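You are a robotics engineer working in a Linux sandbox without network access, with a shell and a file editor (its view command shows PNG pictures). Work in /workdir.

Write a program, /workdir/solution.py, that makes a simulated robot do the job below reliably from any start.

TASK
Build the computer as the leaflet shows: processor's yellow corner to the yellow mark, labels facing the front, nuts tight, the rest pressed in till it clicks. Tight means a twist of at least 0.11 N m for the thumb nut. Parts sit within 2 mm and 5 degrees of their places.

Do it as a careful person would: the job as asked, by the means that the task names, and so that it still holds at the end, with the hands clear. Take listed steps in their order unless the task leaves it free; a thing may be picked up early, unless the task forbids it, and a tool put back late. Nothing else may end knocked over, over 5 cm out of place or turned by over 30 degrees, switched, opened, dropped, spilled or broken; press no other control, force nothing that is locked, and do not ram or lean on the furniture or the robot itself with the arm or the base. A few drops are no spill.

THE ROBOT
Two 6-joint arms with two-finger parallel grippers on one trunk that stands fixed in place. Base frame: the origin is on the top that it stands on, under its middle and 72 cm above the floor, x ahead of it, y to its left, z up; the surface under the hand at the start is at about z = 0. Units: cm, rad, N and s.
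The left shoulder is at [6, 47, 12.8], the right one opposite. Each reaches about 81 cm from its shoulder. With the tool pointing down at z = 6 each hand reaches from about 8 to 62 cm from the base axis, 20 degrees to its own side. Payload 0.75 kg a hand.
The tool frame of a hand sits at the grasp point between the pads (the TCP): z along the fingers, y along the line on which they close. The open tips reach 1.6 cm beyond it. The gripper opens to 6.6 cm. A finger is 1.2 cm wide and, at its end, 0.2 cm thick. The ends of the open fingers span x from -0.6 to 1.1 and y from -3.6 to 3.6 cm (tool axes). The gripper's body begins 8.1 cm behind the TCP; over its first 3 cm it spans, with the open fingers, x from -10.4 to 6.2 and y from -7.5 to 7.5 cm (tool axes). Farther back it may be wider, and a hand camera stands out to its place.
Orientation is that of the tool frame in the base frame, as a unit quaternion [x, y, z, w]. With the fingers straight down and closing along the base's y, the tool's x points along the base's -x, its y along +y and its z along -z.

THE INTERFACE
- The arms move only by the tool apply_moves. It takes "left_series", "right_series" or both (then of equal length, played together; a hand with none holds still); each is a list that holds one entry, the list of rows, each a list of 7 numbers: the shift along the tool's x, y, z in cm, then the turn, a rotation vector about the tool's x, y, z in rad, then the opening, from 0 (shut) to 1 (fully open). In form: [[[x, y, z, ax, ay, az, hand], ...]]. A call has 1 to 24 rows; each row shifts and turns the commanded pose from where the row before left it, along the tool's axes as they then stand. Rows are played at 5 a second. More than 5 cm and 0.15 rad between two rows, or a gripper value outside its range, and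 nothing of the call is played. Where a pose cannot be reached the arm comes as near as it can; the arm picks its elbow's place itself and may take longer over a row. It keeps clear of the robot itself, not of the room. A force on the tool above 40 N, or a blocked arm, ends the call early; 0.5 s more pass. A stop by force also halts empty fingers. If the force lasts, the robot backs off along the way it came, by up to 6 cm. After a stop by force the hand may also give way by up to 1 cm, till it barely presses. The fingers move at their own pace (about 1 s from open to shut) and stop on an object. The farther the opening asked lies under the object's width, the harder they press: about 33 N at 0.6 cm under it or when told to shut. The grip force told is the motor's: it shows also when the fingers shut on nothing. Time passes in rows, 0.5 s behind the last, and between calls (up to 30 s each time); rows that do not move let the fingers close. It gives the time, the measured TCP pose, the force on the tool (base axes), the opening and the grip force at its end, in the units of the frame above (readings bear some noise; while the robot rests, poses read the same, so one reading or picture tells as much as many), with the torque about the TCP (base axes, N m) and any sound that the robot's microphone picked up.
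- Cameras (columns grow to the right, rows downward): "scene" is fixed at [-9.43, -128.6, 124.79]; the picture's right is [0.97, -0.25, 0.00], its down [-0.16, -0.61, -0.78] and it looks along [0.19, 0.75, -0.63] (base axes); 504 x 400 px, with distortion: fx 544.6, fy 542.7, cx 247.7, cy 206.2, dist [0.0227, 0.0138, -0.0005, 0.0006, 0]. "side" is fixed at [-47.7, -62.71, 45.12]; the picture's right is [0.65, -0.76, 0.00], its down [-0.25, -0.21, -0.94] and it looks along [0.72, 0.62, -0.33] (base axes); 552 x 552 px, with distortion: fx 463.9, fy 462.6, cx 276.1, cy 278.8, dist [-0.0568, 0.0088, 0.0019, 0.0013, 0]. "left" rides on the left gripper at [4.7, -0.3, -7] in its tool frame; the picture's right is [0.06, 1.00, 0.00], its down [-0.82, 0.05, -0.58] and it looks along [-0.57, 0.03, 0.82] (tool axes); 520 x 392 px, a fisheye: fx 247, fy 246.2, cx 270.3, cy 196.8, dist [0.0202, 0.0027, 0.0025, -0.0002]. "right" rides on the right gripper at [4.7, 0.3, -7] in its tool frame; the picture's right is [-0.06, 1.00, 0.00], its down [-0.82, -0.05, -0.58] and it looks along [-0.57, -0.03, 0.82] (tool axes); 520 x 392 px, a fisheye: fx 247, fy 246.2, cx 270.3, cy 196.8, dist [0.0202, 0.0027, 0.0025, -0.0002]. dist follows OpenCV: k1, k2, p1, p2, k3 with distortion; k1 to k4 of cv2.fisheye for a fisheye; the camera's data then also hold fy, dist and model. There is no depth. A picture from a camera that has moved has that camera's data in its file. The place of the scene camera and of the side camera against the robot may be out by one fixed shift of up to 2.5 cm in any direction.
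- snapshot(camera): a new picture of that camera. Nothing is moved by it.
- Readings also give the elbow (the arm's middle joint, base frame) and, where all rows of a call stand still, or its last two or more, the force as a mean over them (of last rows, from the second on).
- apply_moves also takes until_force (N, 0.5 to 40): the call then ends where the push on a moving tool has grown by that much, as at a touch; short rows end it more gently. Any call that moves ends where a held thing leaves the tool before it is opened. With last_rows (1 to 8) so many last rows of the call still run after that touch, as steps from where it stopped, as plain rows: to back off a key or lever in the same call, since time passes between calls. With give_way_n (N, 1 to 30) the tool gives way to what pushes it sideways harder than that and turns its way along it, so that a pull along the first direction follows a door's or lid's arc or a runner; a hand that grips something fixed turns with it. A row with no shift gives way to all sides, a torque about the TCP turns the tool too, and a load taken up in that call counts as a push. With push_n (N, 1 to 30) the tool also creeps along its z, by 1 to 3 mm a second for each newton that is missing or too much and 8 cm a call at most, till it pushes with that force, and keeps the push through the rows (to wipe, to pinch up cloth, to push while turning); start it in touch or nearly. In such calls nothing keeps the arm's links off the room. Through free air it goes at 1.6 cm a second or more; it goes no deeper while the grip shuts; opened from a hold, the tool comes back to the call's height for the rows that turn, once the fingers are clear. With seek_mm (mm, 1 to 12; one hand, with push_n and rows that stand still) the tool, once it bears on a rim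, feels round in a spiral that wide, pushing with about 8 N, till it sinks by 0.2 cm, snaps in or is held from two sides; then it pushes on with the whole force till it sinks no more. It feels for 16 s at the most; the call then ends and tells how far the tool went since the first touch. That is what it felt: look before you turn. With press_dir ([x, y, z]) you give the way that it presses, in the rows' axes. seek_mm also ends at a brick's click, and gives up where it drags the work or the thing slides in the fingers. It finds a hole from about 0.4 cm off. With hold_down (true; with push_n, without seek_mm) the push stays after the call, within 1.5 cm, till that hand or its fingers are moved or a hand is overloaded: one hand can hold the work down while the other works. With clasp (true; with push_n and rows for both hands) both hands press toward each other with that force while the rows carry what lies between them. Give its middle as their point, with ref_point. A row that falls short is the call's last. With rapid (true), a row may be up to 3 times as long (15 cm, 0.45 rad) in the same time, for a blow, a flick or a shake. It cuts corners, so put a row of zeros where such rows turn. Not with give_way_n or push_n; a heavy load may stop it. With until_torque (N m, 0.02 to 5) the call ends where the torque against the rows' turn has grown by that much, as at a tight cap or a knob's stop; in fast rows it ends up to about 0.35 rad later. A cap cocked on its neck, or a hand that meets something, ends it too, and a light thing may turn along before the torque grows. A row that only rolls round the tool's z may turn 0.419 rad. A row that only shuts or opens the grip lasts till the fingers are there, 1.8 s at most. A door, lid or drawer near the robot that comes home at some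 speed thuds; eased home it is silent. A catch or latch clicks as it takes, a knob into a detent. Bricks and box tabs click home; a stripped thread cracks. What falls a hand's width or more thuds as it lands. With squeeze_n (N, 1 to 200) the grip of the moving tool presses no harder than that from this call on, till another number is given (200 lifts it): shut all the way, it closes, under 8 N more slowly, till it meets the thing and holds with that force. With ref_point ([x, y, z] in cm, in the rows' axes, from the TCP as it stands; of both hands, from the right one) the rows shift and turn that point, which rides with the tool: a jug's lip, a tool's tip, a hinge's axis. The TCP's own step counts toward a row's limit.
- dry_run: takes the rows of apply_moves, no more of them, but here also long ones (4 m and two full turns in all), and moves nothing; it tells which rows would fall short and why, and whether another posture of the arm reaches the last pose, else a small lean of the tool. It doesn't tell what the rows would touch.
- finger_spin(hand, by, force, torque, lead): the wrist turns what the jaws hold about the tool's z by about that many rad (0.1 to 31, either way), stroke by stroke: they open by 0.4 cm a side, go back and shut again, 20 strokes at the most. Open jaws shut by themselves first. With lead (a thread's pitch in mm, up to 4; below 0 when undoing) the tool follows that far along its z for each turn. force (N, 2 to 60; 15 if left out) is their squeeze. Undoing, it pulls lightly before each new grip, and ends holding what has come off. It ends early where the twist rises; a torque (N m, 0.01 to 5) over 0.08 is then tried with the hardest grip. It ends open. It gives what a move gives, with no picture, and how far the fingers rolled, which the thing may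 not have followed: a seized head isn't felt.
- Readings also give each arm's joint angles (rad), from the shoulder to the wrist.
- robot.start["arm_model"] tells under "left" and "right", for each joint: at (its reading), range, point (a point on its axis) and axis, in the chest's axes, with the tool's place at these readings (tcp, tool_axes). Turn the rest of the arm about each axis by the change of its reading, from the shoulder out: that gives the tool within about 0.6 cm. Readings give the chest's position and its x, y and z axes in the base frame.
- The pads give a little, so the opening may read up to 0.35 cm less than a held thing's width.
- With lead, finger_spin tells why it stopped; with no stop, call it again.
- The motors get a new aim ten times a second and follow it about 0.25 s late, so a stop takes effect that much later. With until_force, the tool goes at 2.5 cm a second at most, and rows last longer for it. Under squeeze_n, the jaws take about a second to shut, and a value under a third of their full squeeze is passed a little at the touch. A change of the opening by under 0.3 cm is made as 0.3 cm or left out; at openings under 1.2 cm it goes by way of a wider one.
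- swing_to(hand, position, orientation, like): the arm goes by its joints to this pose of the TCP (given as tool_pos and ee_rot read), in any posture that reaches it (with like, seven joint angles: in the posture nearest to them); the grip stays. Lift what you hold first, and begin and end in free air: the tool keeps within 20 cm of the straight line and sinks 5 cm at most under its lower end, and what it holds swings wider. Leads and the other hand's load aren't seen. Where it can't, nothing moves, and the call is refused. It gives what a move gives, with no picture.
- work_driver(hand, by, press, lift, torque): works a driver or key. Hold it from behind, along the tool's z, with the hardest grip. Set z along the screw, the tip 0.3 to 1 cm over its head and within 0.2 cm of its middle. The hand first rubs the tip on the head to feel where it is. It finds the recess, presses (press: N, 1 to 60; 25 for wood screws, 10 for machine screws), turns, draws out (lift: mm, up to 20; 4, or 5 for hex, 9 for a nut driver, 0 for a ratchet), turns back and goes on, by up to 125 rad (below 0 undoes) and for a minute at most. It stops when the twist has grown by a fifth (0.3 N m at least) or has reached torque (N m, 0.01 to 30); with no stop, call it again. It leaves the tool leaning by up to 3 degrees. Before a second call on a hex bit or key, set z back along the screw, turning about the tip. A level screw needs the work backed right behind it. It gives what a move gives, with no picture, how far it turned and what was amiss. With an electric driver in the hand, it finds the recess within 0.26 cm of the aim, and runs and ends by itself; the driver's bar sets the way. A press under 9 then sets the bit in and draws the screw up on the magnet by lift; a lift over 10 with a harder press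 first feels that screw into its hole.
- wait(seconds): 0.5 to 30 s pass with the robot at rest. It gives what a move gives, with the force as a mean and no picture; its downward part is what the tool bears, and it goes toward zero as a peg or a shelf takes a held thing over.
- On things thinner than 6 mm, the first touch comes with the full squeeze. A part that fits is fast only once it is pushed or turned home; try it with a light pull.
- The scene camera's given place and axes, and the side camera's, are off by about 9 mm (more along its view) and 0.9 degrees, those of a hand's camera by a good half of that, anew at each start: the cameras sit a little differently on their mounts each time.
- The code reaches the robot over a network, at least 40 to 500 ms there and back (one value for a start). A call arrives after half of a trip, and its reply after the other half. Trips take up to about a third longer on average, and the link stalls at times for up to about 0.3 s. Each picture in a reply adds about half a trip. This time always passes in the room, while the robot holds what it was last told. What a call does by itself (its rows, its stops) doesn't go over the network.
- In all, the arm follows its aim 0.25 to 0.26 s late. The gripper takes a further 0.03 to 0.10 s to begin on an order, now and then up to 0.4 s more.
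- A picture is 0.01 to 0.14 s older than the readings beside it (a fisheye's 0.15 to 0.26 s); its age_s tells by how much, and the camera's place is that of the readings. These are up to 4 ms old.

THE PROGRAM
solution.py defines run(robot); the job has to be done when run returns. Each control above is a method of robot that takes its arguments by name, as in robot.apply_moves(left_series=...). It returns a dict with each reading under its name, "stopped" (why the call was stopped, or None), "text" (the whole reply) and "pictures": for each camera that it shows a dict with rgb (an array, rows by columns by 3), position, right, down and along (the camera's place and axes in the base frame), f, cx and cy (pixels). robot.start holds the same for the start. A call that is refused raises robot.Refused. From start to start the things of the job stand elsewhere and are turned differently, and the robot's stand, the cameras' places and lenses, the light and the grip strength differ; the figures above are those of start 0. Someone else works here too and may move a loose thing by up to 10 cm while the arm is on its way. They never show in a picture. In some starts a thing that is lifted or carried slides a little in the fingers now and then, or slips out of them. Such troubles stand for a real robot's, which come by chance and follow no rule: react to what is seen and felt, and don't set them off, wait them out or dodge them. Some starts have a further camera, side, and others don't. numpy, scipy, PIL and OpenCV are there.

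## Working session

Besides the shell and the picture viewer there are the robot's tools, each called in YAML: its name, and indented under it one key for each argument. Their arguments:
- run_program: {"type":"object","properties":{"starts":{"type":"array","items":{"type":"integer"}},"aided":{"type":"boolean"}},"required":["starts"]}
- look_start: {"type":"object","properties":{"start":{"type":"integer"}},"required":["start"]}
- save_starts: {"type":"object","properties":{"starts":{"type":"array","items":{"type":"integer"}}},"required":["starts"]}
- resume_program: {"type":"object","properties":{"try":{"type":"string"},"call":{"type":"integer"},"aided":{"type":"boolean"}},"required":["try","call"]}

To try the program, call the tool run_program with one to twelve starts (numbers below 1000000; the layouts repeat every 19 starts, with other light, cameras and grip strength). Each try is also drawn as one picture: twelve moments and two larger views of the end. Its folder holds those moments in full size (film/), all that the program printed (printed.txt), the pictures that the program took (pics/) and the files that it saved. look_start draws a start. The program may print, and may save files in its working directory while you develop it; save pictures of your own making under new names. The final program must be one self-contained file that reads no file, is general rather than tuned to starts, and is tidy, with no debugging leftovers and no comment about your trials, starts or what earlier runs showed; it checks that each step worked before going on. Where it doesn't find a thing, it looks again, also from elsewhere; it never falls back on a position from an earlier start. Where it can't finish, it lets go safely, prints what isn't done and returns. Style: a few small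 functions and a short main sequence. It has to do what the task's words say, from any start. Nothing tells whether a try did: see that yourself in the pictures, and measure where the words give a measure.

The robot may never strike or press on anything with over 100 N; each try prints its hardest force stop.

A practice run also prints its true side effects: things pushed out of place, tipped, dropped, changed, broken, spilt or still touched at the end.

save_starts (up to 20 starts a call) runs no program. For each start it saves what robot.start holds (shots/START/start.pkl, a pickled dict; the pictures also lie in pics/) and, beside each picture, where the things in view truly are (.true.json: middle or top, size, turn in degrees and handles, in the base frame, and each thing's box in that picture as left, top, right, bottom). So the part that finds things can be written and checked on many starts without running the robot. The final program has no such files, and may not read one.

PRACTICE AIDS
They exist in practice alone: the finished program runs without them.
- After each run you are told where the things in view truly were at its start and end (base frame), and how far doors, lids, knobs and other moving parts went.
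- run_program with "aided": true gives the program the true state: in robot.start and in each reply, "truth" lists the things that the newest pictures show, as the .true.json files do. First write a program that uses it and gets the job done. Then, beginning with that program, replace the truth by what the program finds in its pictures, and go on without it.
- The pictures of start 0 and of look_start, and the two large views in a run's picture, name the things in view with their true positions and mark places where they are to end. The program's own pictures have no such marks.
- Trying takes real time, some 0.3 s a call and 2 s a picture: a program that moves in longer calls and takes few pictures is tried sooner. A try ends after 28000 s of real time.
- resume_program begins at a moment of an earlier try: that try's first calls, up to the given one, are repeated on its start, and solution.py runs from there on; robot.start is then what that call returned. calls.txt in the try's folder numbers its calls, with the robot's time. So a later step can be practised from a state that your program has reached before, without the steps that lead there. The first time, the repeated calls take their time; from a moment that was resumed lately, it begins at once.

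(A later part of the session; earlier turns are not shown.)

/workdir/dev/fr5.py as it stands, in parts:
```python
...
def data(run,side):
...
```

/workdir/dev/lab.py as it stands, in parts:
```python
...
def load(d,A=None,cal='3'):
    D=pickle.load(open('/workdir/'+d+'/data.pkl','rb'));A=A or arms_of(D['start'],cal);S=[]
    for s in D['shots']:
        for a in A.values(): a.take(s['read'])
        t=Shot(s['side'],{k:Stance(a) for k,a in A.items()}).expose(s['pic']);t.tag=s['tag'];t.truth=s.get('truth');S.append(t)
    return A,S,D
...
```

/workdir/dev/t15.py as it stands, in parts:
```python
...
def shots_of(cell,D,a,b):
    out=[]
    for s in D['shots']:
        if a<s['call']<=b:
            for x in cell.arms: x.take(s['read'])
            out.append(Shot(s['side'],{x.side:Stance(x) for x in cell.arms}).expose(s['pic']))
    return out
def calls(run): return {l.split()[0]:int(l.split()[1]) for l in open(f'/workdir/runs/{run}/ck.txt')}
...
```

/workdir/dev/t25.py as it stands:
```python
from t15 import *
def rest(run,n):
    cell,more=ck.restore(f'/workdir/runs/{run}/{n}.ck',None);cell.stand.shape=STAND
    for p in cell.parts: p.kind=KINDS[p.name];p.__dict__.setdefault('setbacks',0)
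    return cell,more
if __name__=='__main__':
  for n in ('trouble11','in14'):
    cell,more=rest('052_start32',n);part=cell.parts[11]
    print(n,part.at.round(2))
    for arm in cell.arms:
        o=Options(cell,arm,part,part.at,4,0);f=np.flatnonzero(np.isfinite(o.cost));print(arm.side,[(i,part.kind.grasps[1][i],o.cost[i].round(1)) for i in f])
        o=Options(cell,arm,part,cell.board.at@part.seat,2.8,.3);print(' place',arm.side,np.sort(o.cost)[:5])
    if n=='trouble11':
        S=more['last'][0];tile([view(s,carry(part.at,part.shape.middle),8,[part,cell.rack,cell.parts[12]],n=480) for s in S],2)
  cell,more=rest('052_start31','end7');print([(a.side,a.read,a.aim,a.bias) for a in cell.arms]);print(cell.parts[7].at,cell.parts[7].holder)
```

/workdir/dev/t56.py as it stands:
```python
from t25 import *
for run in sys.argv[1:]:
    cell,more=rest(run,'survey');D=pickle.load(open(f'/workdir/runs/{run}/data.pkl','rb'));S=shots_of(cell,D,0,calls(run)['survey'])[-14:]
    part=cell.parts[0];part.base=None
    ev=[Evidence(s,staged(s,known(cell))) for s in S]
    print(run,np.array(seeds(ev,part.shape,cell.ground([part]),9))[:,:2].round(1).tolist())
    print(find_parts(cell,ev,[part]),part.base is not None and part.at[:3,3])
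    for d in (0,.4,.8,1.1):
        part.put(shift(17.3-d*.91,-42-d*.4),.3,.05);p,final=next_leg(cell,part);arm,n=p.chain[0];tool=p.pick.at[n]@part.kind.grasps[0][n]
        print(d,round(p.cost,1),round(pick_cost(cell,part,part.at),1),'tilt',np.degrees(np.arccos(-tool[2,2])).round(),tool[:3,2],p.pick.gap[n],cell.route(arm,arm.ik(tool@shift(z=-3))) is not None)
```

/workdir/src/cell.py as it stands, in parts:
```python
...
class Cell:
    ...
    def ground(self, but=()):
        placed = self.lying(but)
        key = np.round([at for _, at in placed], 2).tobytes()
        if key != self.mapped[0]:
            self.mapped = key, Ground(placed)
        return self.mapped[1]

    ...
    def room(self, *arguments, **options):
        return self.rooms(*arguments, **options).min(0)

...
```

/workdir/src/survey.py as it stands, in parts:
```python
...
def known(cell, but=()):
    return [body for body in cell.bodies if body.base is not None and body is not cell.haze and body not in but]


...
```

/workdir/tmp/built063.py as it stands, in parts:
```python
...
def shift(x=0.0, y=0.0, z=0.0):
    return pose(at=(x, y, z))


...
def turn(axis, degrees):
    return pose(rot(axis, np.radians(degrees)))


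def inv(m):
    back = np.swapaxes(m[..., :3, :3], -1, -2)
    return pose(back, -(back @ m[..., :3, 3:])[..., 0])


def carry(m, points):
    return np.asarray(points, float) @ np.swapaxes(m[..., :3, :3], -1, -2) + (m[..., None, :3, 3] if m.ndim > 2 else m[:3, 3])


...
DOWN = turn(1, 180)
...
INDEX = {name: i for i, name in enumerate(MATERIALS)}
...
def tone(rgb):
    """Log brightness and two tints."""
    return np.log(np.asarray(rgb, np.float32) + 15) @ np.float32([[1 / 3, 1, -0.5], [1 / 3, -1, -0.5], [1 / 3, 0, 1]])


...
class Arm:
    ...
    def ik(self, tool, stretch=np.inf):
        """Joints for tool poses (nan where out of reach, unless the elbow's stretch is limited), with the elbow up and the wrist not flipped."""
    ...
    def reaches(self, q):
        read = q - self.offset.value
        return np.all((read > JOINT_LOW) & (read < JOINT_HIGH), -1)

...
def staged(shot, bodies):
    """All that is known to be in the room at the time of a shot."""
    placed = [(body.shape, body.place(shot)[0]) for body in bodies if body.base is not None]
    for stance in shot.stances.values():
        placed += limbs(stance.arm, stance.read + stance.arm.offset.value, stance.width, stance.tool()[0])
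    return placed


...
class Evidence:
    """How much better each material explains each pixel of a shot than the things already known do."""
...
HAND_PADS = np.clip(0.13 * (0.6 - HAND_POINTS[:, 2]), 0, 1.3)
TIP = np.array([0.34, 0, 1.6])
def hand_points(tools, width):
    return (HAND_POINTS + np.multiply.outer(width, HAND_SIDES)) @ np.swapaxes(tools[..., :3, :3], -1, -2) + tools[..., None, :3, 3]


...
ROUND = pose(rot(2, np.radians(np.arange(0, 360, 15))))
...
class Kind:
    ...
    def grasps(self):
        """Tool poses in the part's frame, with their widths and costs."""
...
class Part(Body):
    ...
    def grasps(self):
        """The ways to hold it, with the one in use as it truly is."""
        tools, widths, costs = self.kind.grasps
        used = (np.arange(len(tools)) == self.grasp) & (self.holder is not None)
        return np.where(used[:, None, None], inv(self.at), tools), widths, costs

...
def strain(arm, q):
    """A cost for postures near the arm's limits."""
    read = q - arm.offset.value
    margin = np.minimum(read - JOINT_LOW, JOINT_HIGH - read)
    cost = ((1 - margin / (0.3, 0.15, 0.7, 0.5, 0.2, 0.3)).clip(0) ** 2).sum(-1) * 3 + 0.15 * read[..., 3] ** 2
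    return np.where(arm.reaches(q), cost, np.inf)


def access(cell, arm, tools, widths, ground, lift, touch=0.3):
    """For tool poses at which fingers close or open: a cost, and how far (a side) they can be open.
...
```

```bash
cd /workdir/dev; cat > t57.py <<'E'
from t25 import *
run='066_start106'
cell,more=rest(run,'survey');D=pickle.load(open(f'/workdir/runs/{run}/data.pkl','rb'));S=shots_of(cell,D,0,calls(run)['survey'])[-14:]
part=cell.parts[0];part.base=None;arm=cell.arms[1]
ev=[Evidence(s,staged(s,known(cell))) for s in S]
g=np.array([[17.3,-42,.6]])
for v in ev:
    there=carry(inv(v.camera),g);r,c,seen=v.at(there);print(v.shot.side,seen,np.linalg.norm(there).round(),v.gains[INDEX['black'],r[0]-1:r[0]+2,c[0]-1:c[0]+2].ravel().round(1) if seen else '')
tools=part.kind.grasps[0]
for d in (0,.4):
  at=shift(17.3-d*.91,-42-d*.4);T=(at@ROUND[:,None]@tools).reshape(-1,4,4);q=arm.ik(T);ok=arm.reaches(q)&(T[:,2,2]<-.3);T,q=T[ok],q[ok]
  cost,gap=access(cell,arm,T,np.full(len(T),1.2),cell.ground([part]),4,0)
  st=np.max([strain(arm,q),strain(arm,arm.ik(shift(z=4)@T)),strain(arm,arm.ik(T@shift(z=-3)))],0)
  P=hand_points(T,2.8);ff=(np.hypot((np.linalg.norm((P-arm.shoulder)[...,:2],axis=-1)-9).clip(0),P[...,2]-5.5)-3.5).min(1);gr=cell.ground([part]).room(P)-HAND_PADS
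  for i in np.argsort(np.where(ff>-.2,st,99))[:14]: print(d,cost[i].round(1),T[i,:3,2],'strain',st[i].round(1),q[i],'foot',ff[i].round(2),'ground',gr[i].min().round(2),P[i,gr[i].argmin()])
E
python t57.py
```

```text
right [False] 33.0 
right [False] 36.0 
left [False] 69.0 
left [False] 45.0 
left [False] 55.0 
left [False] 62.0 
left [False] 64.0 
left [False] 83.0 
left [False] 73.0 
left [ True] 88.0 [-0.4 -0.7  0.   0.   0.   0.   0.   0.   0. ]
left [False] 68.0 
left [False] 77.0 
left [False] 66.0 
left [False] 93.0 
0 inf [-0.81 -0.47 -0.34] strain 0.0 [ 0.49  0.55  2.18 -0.03  1.63 -0.01] foot 1.8 ground -13.52 [ 31.13 -31.24  -1.58]
0 inf [-0.81 -0.47 -0.34] strain 0.0 [ 0.49  0.55  2.18 -0.03  1.63 -0.01] foot 1.8 ground -13.52 [ 31.13 -31.24  -1.58]
0 inf [-0.81 -0.47 -0.34] strain 0.0 [ 0.49  0.55  2.19 -0.03  1.62 -0.01] foot 1.7 ground -13.54 [ 30.97 -31.34  -1.6 ]
0 inf [-0.81 -0.47 -0.34] strain 0.0 [ 0.49  0.55  2.19 -0.03  1.62 -0.01] foot 1.7 ground -13.54 [ 30.97 -31.34  -1.6 ]
0 inf [-0.91 -0.24 -0.34] strain 0.0 [0.32 0.55 2.18 0.06 1.63 0.02] foot 1.74 ground -9.77 [ 30.82 -34.75   2.15]
0 inf [-0.91 -0.24 -0.34] strain 0.0 [0.32 0.55 2.18 0.06 1.63 0.02] foot 1.74 ground -9.77 [ 30.82 -34.75   2.15]
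0 inf [-0.91 -0.24 -0.34] strain 0.0 [0.32 0.55 2.19 0.06 1.62 0.02] foot 1.65 ground -9.79 [ 30.64 -34.8    2.13]
0 inf [-0.91 -0.24 -0.34] strain 0.0 [0.32 0.55 2.19 0.06 1.62 0.02] foot 1.65 ground -9.79 [ 30.64 -34.8    2.13]
0 inf [-0.66 -0.66 -0.34] strain 0.0 [ 0.65  0.55  2.2  -0.13  1.61 -0.05] foot 1.58 ground -13.51 [ 31.27 -31.42  -1.58]
0 inf [-0.66 -0.66 -0.34] strain 0.0 [ 0.65  0.55  2.2  -0.13  1.61 -0.05] foot 1.58 ground -13.51 [ 31.27 -31.42  -1.58]
0 inf [-0.66 -0.66 -0.34] strain 0.0 [ 0.65  0.54  2.21 -0.13  1.61 -0.05] foot 1.48 ground -13.53 [ 31.14 -31.55  -1.6 ]
0 inf [-0.66 -0.66 -0.34] strain 0.0 [ 0.65  0.54  2.21 -0.13  1.61 -0.05] foot 1.48 ground -13.53 [ 31.14 -31.55  -1.6 ]
0 inf [-0.94  0.   -0.34] strain 0.0 [0.16 0.54 2.21 0.15 1.61 0.06] foot 1.5 ground -7.23 [ 30.03 -44.4   -6.1 ]
0 inf [-0.94  0.   -0.34] strain 0.0 [0.16 0.54 2.21 0.15 1.61 0.06] foot 1.5 ground -7.23 [ 30.03 -44.4   -6.1 ]
0.4 inf [-0.81 -0.47 -0.34] strain 0.0 [ 0.49  0.55  2.2  -0.03  1.62 -0.01] foot 1.57 ground -13.52 [ 30.77 -31.4   -1.58]
0.4 inf [-0.81 -0.47 -0.34] strain 0.0 [ 0.49  0.55  2.2  -0.03  1.62 -0.01] foot 1.57 ground -13.52 [ 30.77 -31.4   -1.58]
0.4 inf [-0.91 -0.24 -0.34] strain 0.0 [0.32 0.55 2.2  0.06 1.62 0.02] foot 1.52 ground -9.77 [ 30.46 -34.91   2.15]
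0.4 inf [-0.91 -0.24 -0.34] strain 0.0 [0.32 0.55 2.2  0.06 1.62 0.02] foot 1.52 ground -9.77 [ 30.46 -34.91   2.15]
0.4 inf [-0.81 -0.47 -0.34] strain 0.0 [ 0.49  0.55  2.2  -0.03  1.61 -0.01] foot 1.49 ground -13.54 [ 30.61 -31.5   -1.6 ]
0.4 inf [-0.81 -0.47 -0.34] strain 0.0 [ 0.49  0.55  2.2  -0.03  1.61 -0.01] foot 1.49 ground -13.54 [ 30.61 -31.5   -1.6 ]
0.4 inf [-0.91 -0.24 -0.34] strain 0.0 [0.32 0.54 2.21 0.06 1.61 0.02] foot 1.44 ground -9.79 [ 30.28 -34.96   2.13]
0.4 inf [-0.91 -0.24 -0.34] strain 0.0 [0.32 0.54 2.21 0.06 1.61 0.02] foot 1.44 ground -9.79 [ 30.28 -34.96   2.13]
0.4 inf [-0.66 -0.66 -0.34] strain 0.0 [ 0.65  0.54  2.21 -0.13  1.61 -0.05] foot 1.34 ground -13.52 [ 30.91 -31.58  -1.58]
0.4 inf [-0.66 -0.66 -0.34] strain 0.0 [ 0.65  0.54  2.21 -0.13  1.61 -0.05] foot 1.34 ground -13.52 [ 30.91 -31.58  -1.58]
0.4 inf [-0.66 -0.66 -0.34] strain 0.0 [ 0.65  0.54  2.22 -0.13  1.6  -0.05] foot 1.26 ground -13.54 [ 30.78 -31.71  -1.6 ]
0.4 inf [-0.66 -0.66 -0.34] strain 0.0 [ 0.65  0.54  2.22 -0.13  1.6  -0.05] foot 1.26 ground -13.54 [ 30.78 -31.71  -1.6 ]
0.4 inf [-0.94  0.   -0.34] strain 0.0 [0.16 0.54 2.22 0.15 1.6  0.06] foot 1.28 ground -9.0 [ 31.06 -34.66   2.92]
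0.4 inf [-0.94  0.   -0.34] strain 0.0 [0.16 0.54 2.22 0.15 1.6  0.06] foot 1.28 ground -9.0 [ 31.06 -34.66   2.92]
```

```bash
cd /workdir/dev; sed -i "s/\[-14:\]/[5:]/" t56.py t57.py; sed -i "s/np.argsort(np.where(ff>-.2,st,99))\[:14\]/np.argsort(-np.minimum(ff,gr.min(1)))[:12]/; s/^for v in ev:/for v in ev[:8]:/" t57.py; python t57.py
```

```text
right [ True] 41.0 [-1.7 -1.7 -1.7 -1.7  0.   3.   0.   0.   0. ]
right [ True] 37.0 [-1.7  0.  -1.7  0.7  3.   1.2  0.   0.   1. ]
right [ True] 33.0 [ 3.   0.   0.   3.   3.   0.   2.9  1.1 -1.7]
right [False] 34.0 
right [ True] 35.0 [-1.7  0.1  3.   0.   3.   3.  -1.2  3.   2.5]
right [False] 33.0 
right [False] 36.0 
left [False] 69.0 
0 16.7 [-0.64  0.   -0.77] strain 0.4 [0.2  0.12 2.44 0.13 1.27 0.11] foot 0.5 ground 0.5 [ 28.47 -34.5    9.7 ]
0 16.7 [-0.64  0.   -0.77] strain 0.4 [0.2  0.12 2.44 0.13 1.27 0.11] foot 0.5 ground 0.5 [ 28.47 -34.5    9.7 ]
0 inf [-0.64  0.   -0.77] strain 0.4 [0.2  0.12 2.45 0.14 1.27 0.11] foot 0.43 ground 0.5 [ 28.35 -34.5    9.6 ]
0 inf [-0.64  0.   -0.77] strain 0.4 [0.2  0.12 2.45 0.14 1.27 0.11] foot 0.43 ground 0.5 [ 28.35 -34.5    9.6 ]
0 11.7 [-0.5   0.   -0.87] strain 0.7 [ 0.23 -0.04  2.53  0.12  1.16  0.15] foot -0.2 ground 0.68 [ 17.24 -43.4    0.71]
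0 11.7 [-0.5   0.   -0.87] strain 0.7 [ 0.23 -0.04  2.53  0.12  1.16  0.15] foot -0.2 ground 0.68 [ 17.24 -43.4    0.71]
0 inf [-0.3  -0.17 -0.94] strain 1.1 [ 0.46 -0.18  2.61 -0.02  1.05 -0.04] foot -0.22 ground -0.25 [ 30.98 -36.87   8.75]
0 inf [-0.3  -0.17 -0.94] strain 1.1 [ 0.46 -0.18  2.61 -0.02  1.05 -0.04] foot -0.22 ground -0.25 [ 30.98 -36.87   8.75]
0 inf [-0.3  -0.17 -0.94] strain 1.0 [ 0.46 -0.18  2.61 -0.02  1.06 -0.05] foot -0.13 ground -0.25 [ 31.04 -36.84   8.89]
0 inf [-0.3  -0.17 -0.94] strain 1.0 [ 0.46 -0.18  2.61 -0.02  1.06 -0.05] foot -0.13 ground -0.25 [ 31.04 -36.84   8.89]
0 18.4 [-0.5   0.   -0.87] strain 0.7 [ 0.23 -0.03  2.53  0.12  1.16  0.15] foot -0.32 ground 0.6 [ 17.14 -43.4    0.58]
0 18.4 [-0.5   0.   -0.87] strain 0.7 [ 0.23 -0.03  2.53  0.12  1.16  0.15] foot -0.32 ground 0.6 [ 17.14 -43.4    0.58]
0.4 3.3 [-0.64  0.   -0.77] strain 0.4 [0.2  0.11 2.46 0.13 1.27 0.11] foot 0.15 ground 0.46 [ 16.86 -43.56   0.72]
0.4 3.3 [-0.64  0.   -0.77] strain 0.4 [0.2  0.11 2.46 0.13 1.27 0.11] foot 0.15 ground 0.46 [ 16.86 -43.56   0.72]
0.4 9.8 [-0.64  0.   -0.77] strain 0.4 [0.2  0.11 2.46 0.13 1.26 0.11] foot 0.08 ground 0.16 [ 16.73 -43.56   0.61]
0.4 9.8 [-0.64  0.   -0.77] strain 0.4 [0.2  0.11 2.46 0.13 1.26 0.11] foot 0.08 ground 0.16 [ 16.73 -43.56   0.61]
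0.4 inf [-0.3  -0.17 -0.94] strain 1.1 [ 0.46 -0.19  2.62 -0.02  1.06 -0.04] foot -0.51 ground -0.39 [ 13.97 -42.37  10.87]
0.4 inf [-0.3  -0.17 -0.94] strain 1.1 [ 0.46 -0.19  2.62 -0.02  1.06 -0.04] foot -0.51 ground -0.39 [ 13.97 -42.37  10.87]
0.4 inf [-0.5   0.   -0.87] strain 0.7 [ 0.22 -0.05  2.54  0.12  1.16  0.15] foot -0.57 ground 0.44 [ 16.88 -43.56   0.71]
0.4 inf [-0.5   0.   -0.87] strain 0.7 [ 0.22 -0.05  2.54  0.12  1.16  0.15] foot -0.57 ground 0.44 [ 16.88 -43.56   0.71]
0.4 inf [-0.3  -0.17 -0.94] strain 1.1 [ 0.46 -0.19  2.63 -0.02  1.05 -0.04] foot -0.61 ground -0.39 [ 13.91 -42.41  10.73]
0.4 inf [-0.3  -0.17 -0.94] strain 1.1 [ 0.46 -0.19  2.63 -0.02  1.05 -0.04] foot -0.61 ground -0.39 [ 13.91 -42.41  10.73]
0.4 inf [-0.5   0.   -0.87] strain 0.8 [ 0.22 -0.04  2.55  0.12  1.15  0.15] foot -0.69 ground 0.3 [ 16.78 -43.56   0.58]
0.4 inf [-0.5   0.   -0.87] strain 0.8 [ 0.22 -0.04  2.55  0.12  1.15  0.15] foot -0.69 ground 0.3 [ 16.78 -43.56   0.58]
```

```bash
cd /workdir/dev; cat > t58.py <<'E'
from t25 import *
for run in ('066_start106','062_start87'):
  cell,more=rest(run,'survey');part=cell.parts[0];arm=cell.arms[1];tools=part.kind.grasps[0];part.base=None;G=cell.ground([part])
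  print(run,cell.parts[14].at[:3,3],cell.tray.at[:3,3])
  for d in (0,.4,.8):
    at=shift(17.3-d*.91,-42-d*.4)
    az,tl=np.mgrid[-60:50:5,20:61:5].reshape(2,-1)
    T=np.array([at@shift(z=.85)@turn(2,a)@turn(1,t)@DOWN@shift(*(.3*Z-TIP)) for a,t in zip(az,tl)])
    cost,gap=access(cell,arm,T,np.full(len(T),1.2),G,4,0)
    back=cell.room(arm,arm.ik(T@shift(z=-3)),G,2.8,[]);up=cell.room(arm,arm.ik(shift(z=2)@T@shift(z=-1.2)),G,2.8,[])
    print(d,[(int(az[i]),int(tl[i]),round(cost[i],1),float(gap[i]),round(back[i],1),round(up[i],1)) for i in np.argsort(cost)[:6]].__repr__().replace('np.float64','').replace('np.float32',''))
E
python t58.py
```

```text
066_start106 [ 30.8  -31.48   0.64] [ 28.5  -25.48   0.  ]
0 [(5, 35, (1.6), 0.8, (0.5), (-0.0)), (0, 35, (2.8), 0.8, (0.8), (-0.2)), (5, 30, (3.2), 0.8, (0.5), (-0.1)), (-10, 40, (9.5), 0.45, (-0.3), (-0.3)), (5, 40, (9.9), 0.8, (0.5), (0.1)), (10, 25, (10.0), 0.8, (0.5), (-0.1))]
0.4 [(5, 40, (1.8), 0.8, (0.5), (-0.2)), (5, 35, (3.2), 0.8, (0.5), (-0.4)), (0, 40, (9.8), 0.8, (0.5), (-0.4)), (-5, 40, (11.0), 0.2, (-0.3), (-0.5)), (0, 35, (15.9), 0.2, (0.6), (-0.5)), (10, 30, (17.3), 0.8, (0.5), (-0.4))]
0.8 [(5, 40, (4.0), 0.45, (0.5), (-0.6)), (0, 40, (15.4), 0.2, (0.5), (-0.8)), (10, 35, (17.5), 0.8, (-0.3), (-0.6)), (10, 40, (17.6), 0.8, (-0.3), (-0.5)), (5, 35, (20.6), 0.45, (0.4), (-0.7)), (-60, 25, (inf), 0.8, (-8.7), (-8.4))]
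062_start87 [ 30.91 -31.62   0.65] [ 28.59 -25.54   0.  ]
0 [(5, 35, (1.6), 0.8, (0.5), (0.0)), (0, 35, (2.7), 0.8, (0.7), (-0.1)), (5, 30, (3.2), 0.8, (0.5), (-0.1)), (-5, 35, (10.6), 0.2, (0.7), (-0.3)), (5, 40, (11.3), 0.8, (0.5), (0.1)), (0, 40, (11.5), 0.8, (-0.3), (-0.0))]
0.4 [(5, 40, (1.8), 0.8, (0.5), (-0.2)), (5, 35, (3.1), 0.8, (0.5), (-0.4)), (10, 30, (6.2), 0.8, (0.5), (-0.3)), (0, 40, (11.6), 0.8, (0.5), (-0.4)), (-5, 40, (12.0), 0.45, (-0.3), (-0.5)), (0, 35, (15.5), 0.2, (0.6), (-0.5))]
0.8 [(5, 40, (3.9), 0.8, (0.5), (-0.6)), (0, 40, (14.8), 0.2, (0.5), (-0.7)), (10, 35, (17.5), 0.8, (-0.3), (-0.6)), (10, 40, (17.6), 0.8, (-0.3), (-0.4)), (5, 35, (20.2), 0.45, (0.4), (-0.7)), (-60, 25, (inf), 0.8, (-8.7), (-8.4))]
```

```bash
cd /workdir; ls; ls src dev | head -150; wc -l src/*.py
```

```text
dev
exp.py
mont.py
pics
runs
shots
solution.py
src
start0
summ.py
tmp
dev:
__pycache__
an.py
base0.py
build.py
c1.py
c2.py
cal3.pkl
cam0.py
chk.py
ck.py
cm.py
collect.py
e.py
ex.py
fake.py
fitk.py
fr.py
fr2.py
fr3.py
fr4.py
fr5.py
fr6.py
fr7.py
g1.py
g10.py
g11.py
g12.py
g13.py
g14.py
g2.py
g3.py
g4.py
g5.py
g6.py
g7.py
g8.py
g9.py
hook.py
k1.py
k2.py
k3.py
kin0.py
lab.py
lg.py
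lg.sh
lj.py
log.txt
o2.py
ortho.py
pj.py
sfm.py
st.py
sub.py
t1.py
t10.py
t11.py
t12.py
t13.py
t14.py
t15.py
t16.py
t17.py
t18.py
t19.py
t2.py
t20.py
t21.py
t22.py
t23.py
t24.py
t25.py
t26.py
t27.py
t3.py
t30.py
t31.py
t32.py
t33.py
t34.py
t35.py
t36.py
t37.py
t38.py
t39.py
t4.py
t40.py
t41.py
t42.py
t43.py
t44.py
t45.py
t46.py
t47.py
t48.py
t5.py
t50.py
t51.py
t52.py
t53.py
t54.py
t55.py
t56.py
t57.py
t58.py
t6.py
t7.py
t8.py
t9.py
texts.py
tw.py
v1.py
v10.py
v2.py
v3.py
v5.py
v6.py
v7.py
v8.py
v9.py
whole.py

src:
__pycache__
arm.py
cell.py
finder.py
geo.py
head.txt
model.py
parts.py
plan.py
search.py
solid.py
space.py
survey.py
vision.py
work.py
world.py
   214 src/arm.py
   157 src/cell.py
   261 src/finder.py
    84 src/geo.py
    55 src/model.py
    93 src/parts.py
   184 src/plan.py
   126 src/search.py
   119 src/solid.py
    57 src/space.py
    88 src/survey.py
   154 src/vision.py
   549 src/work.py
    93 src/world.py
  2234 total
```

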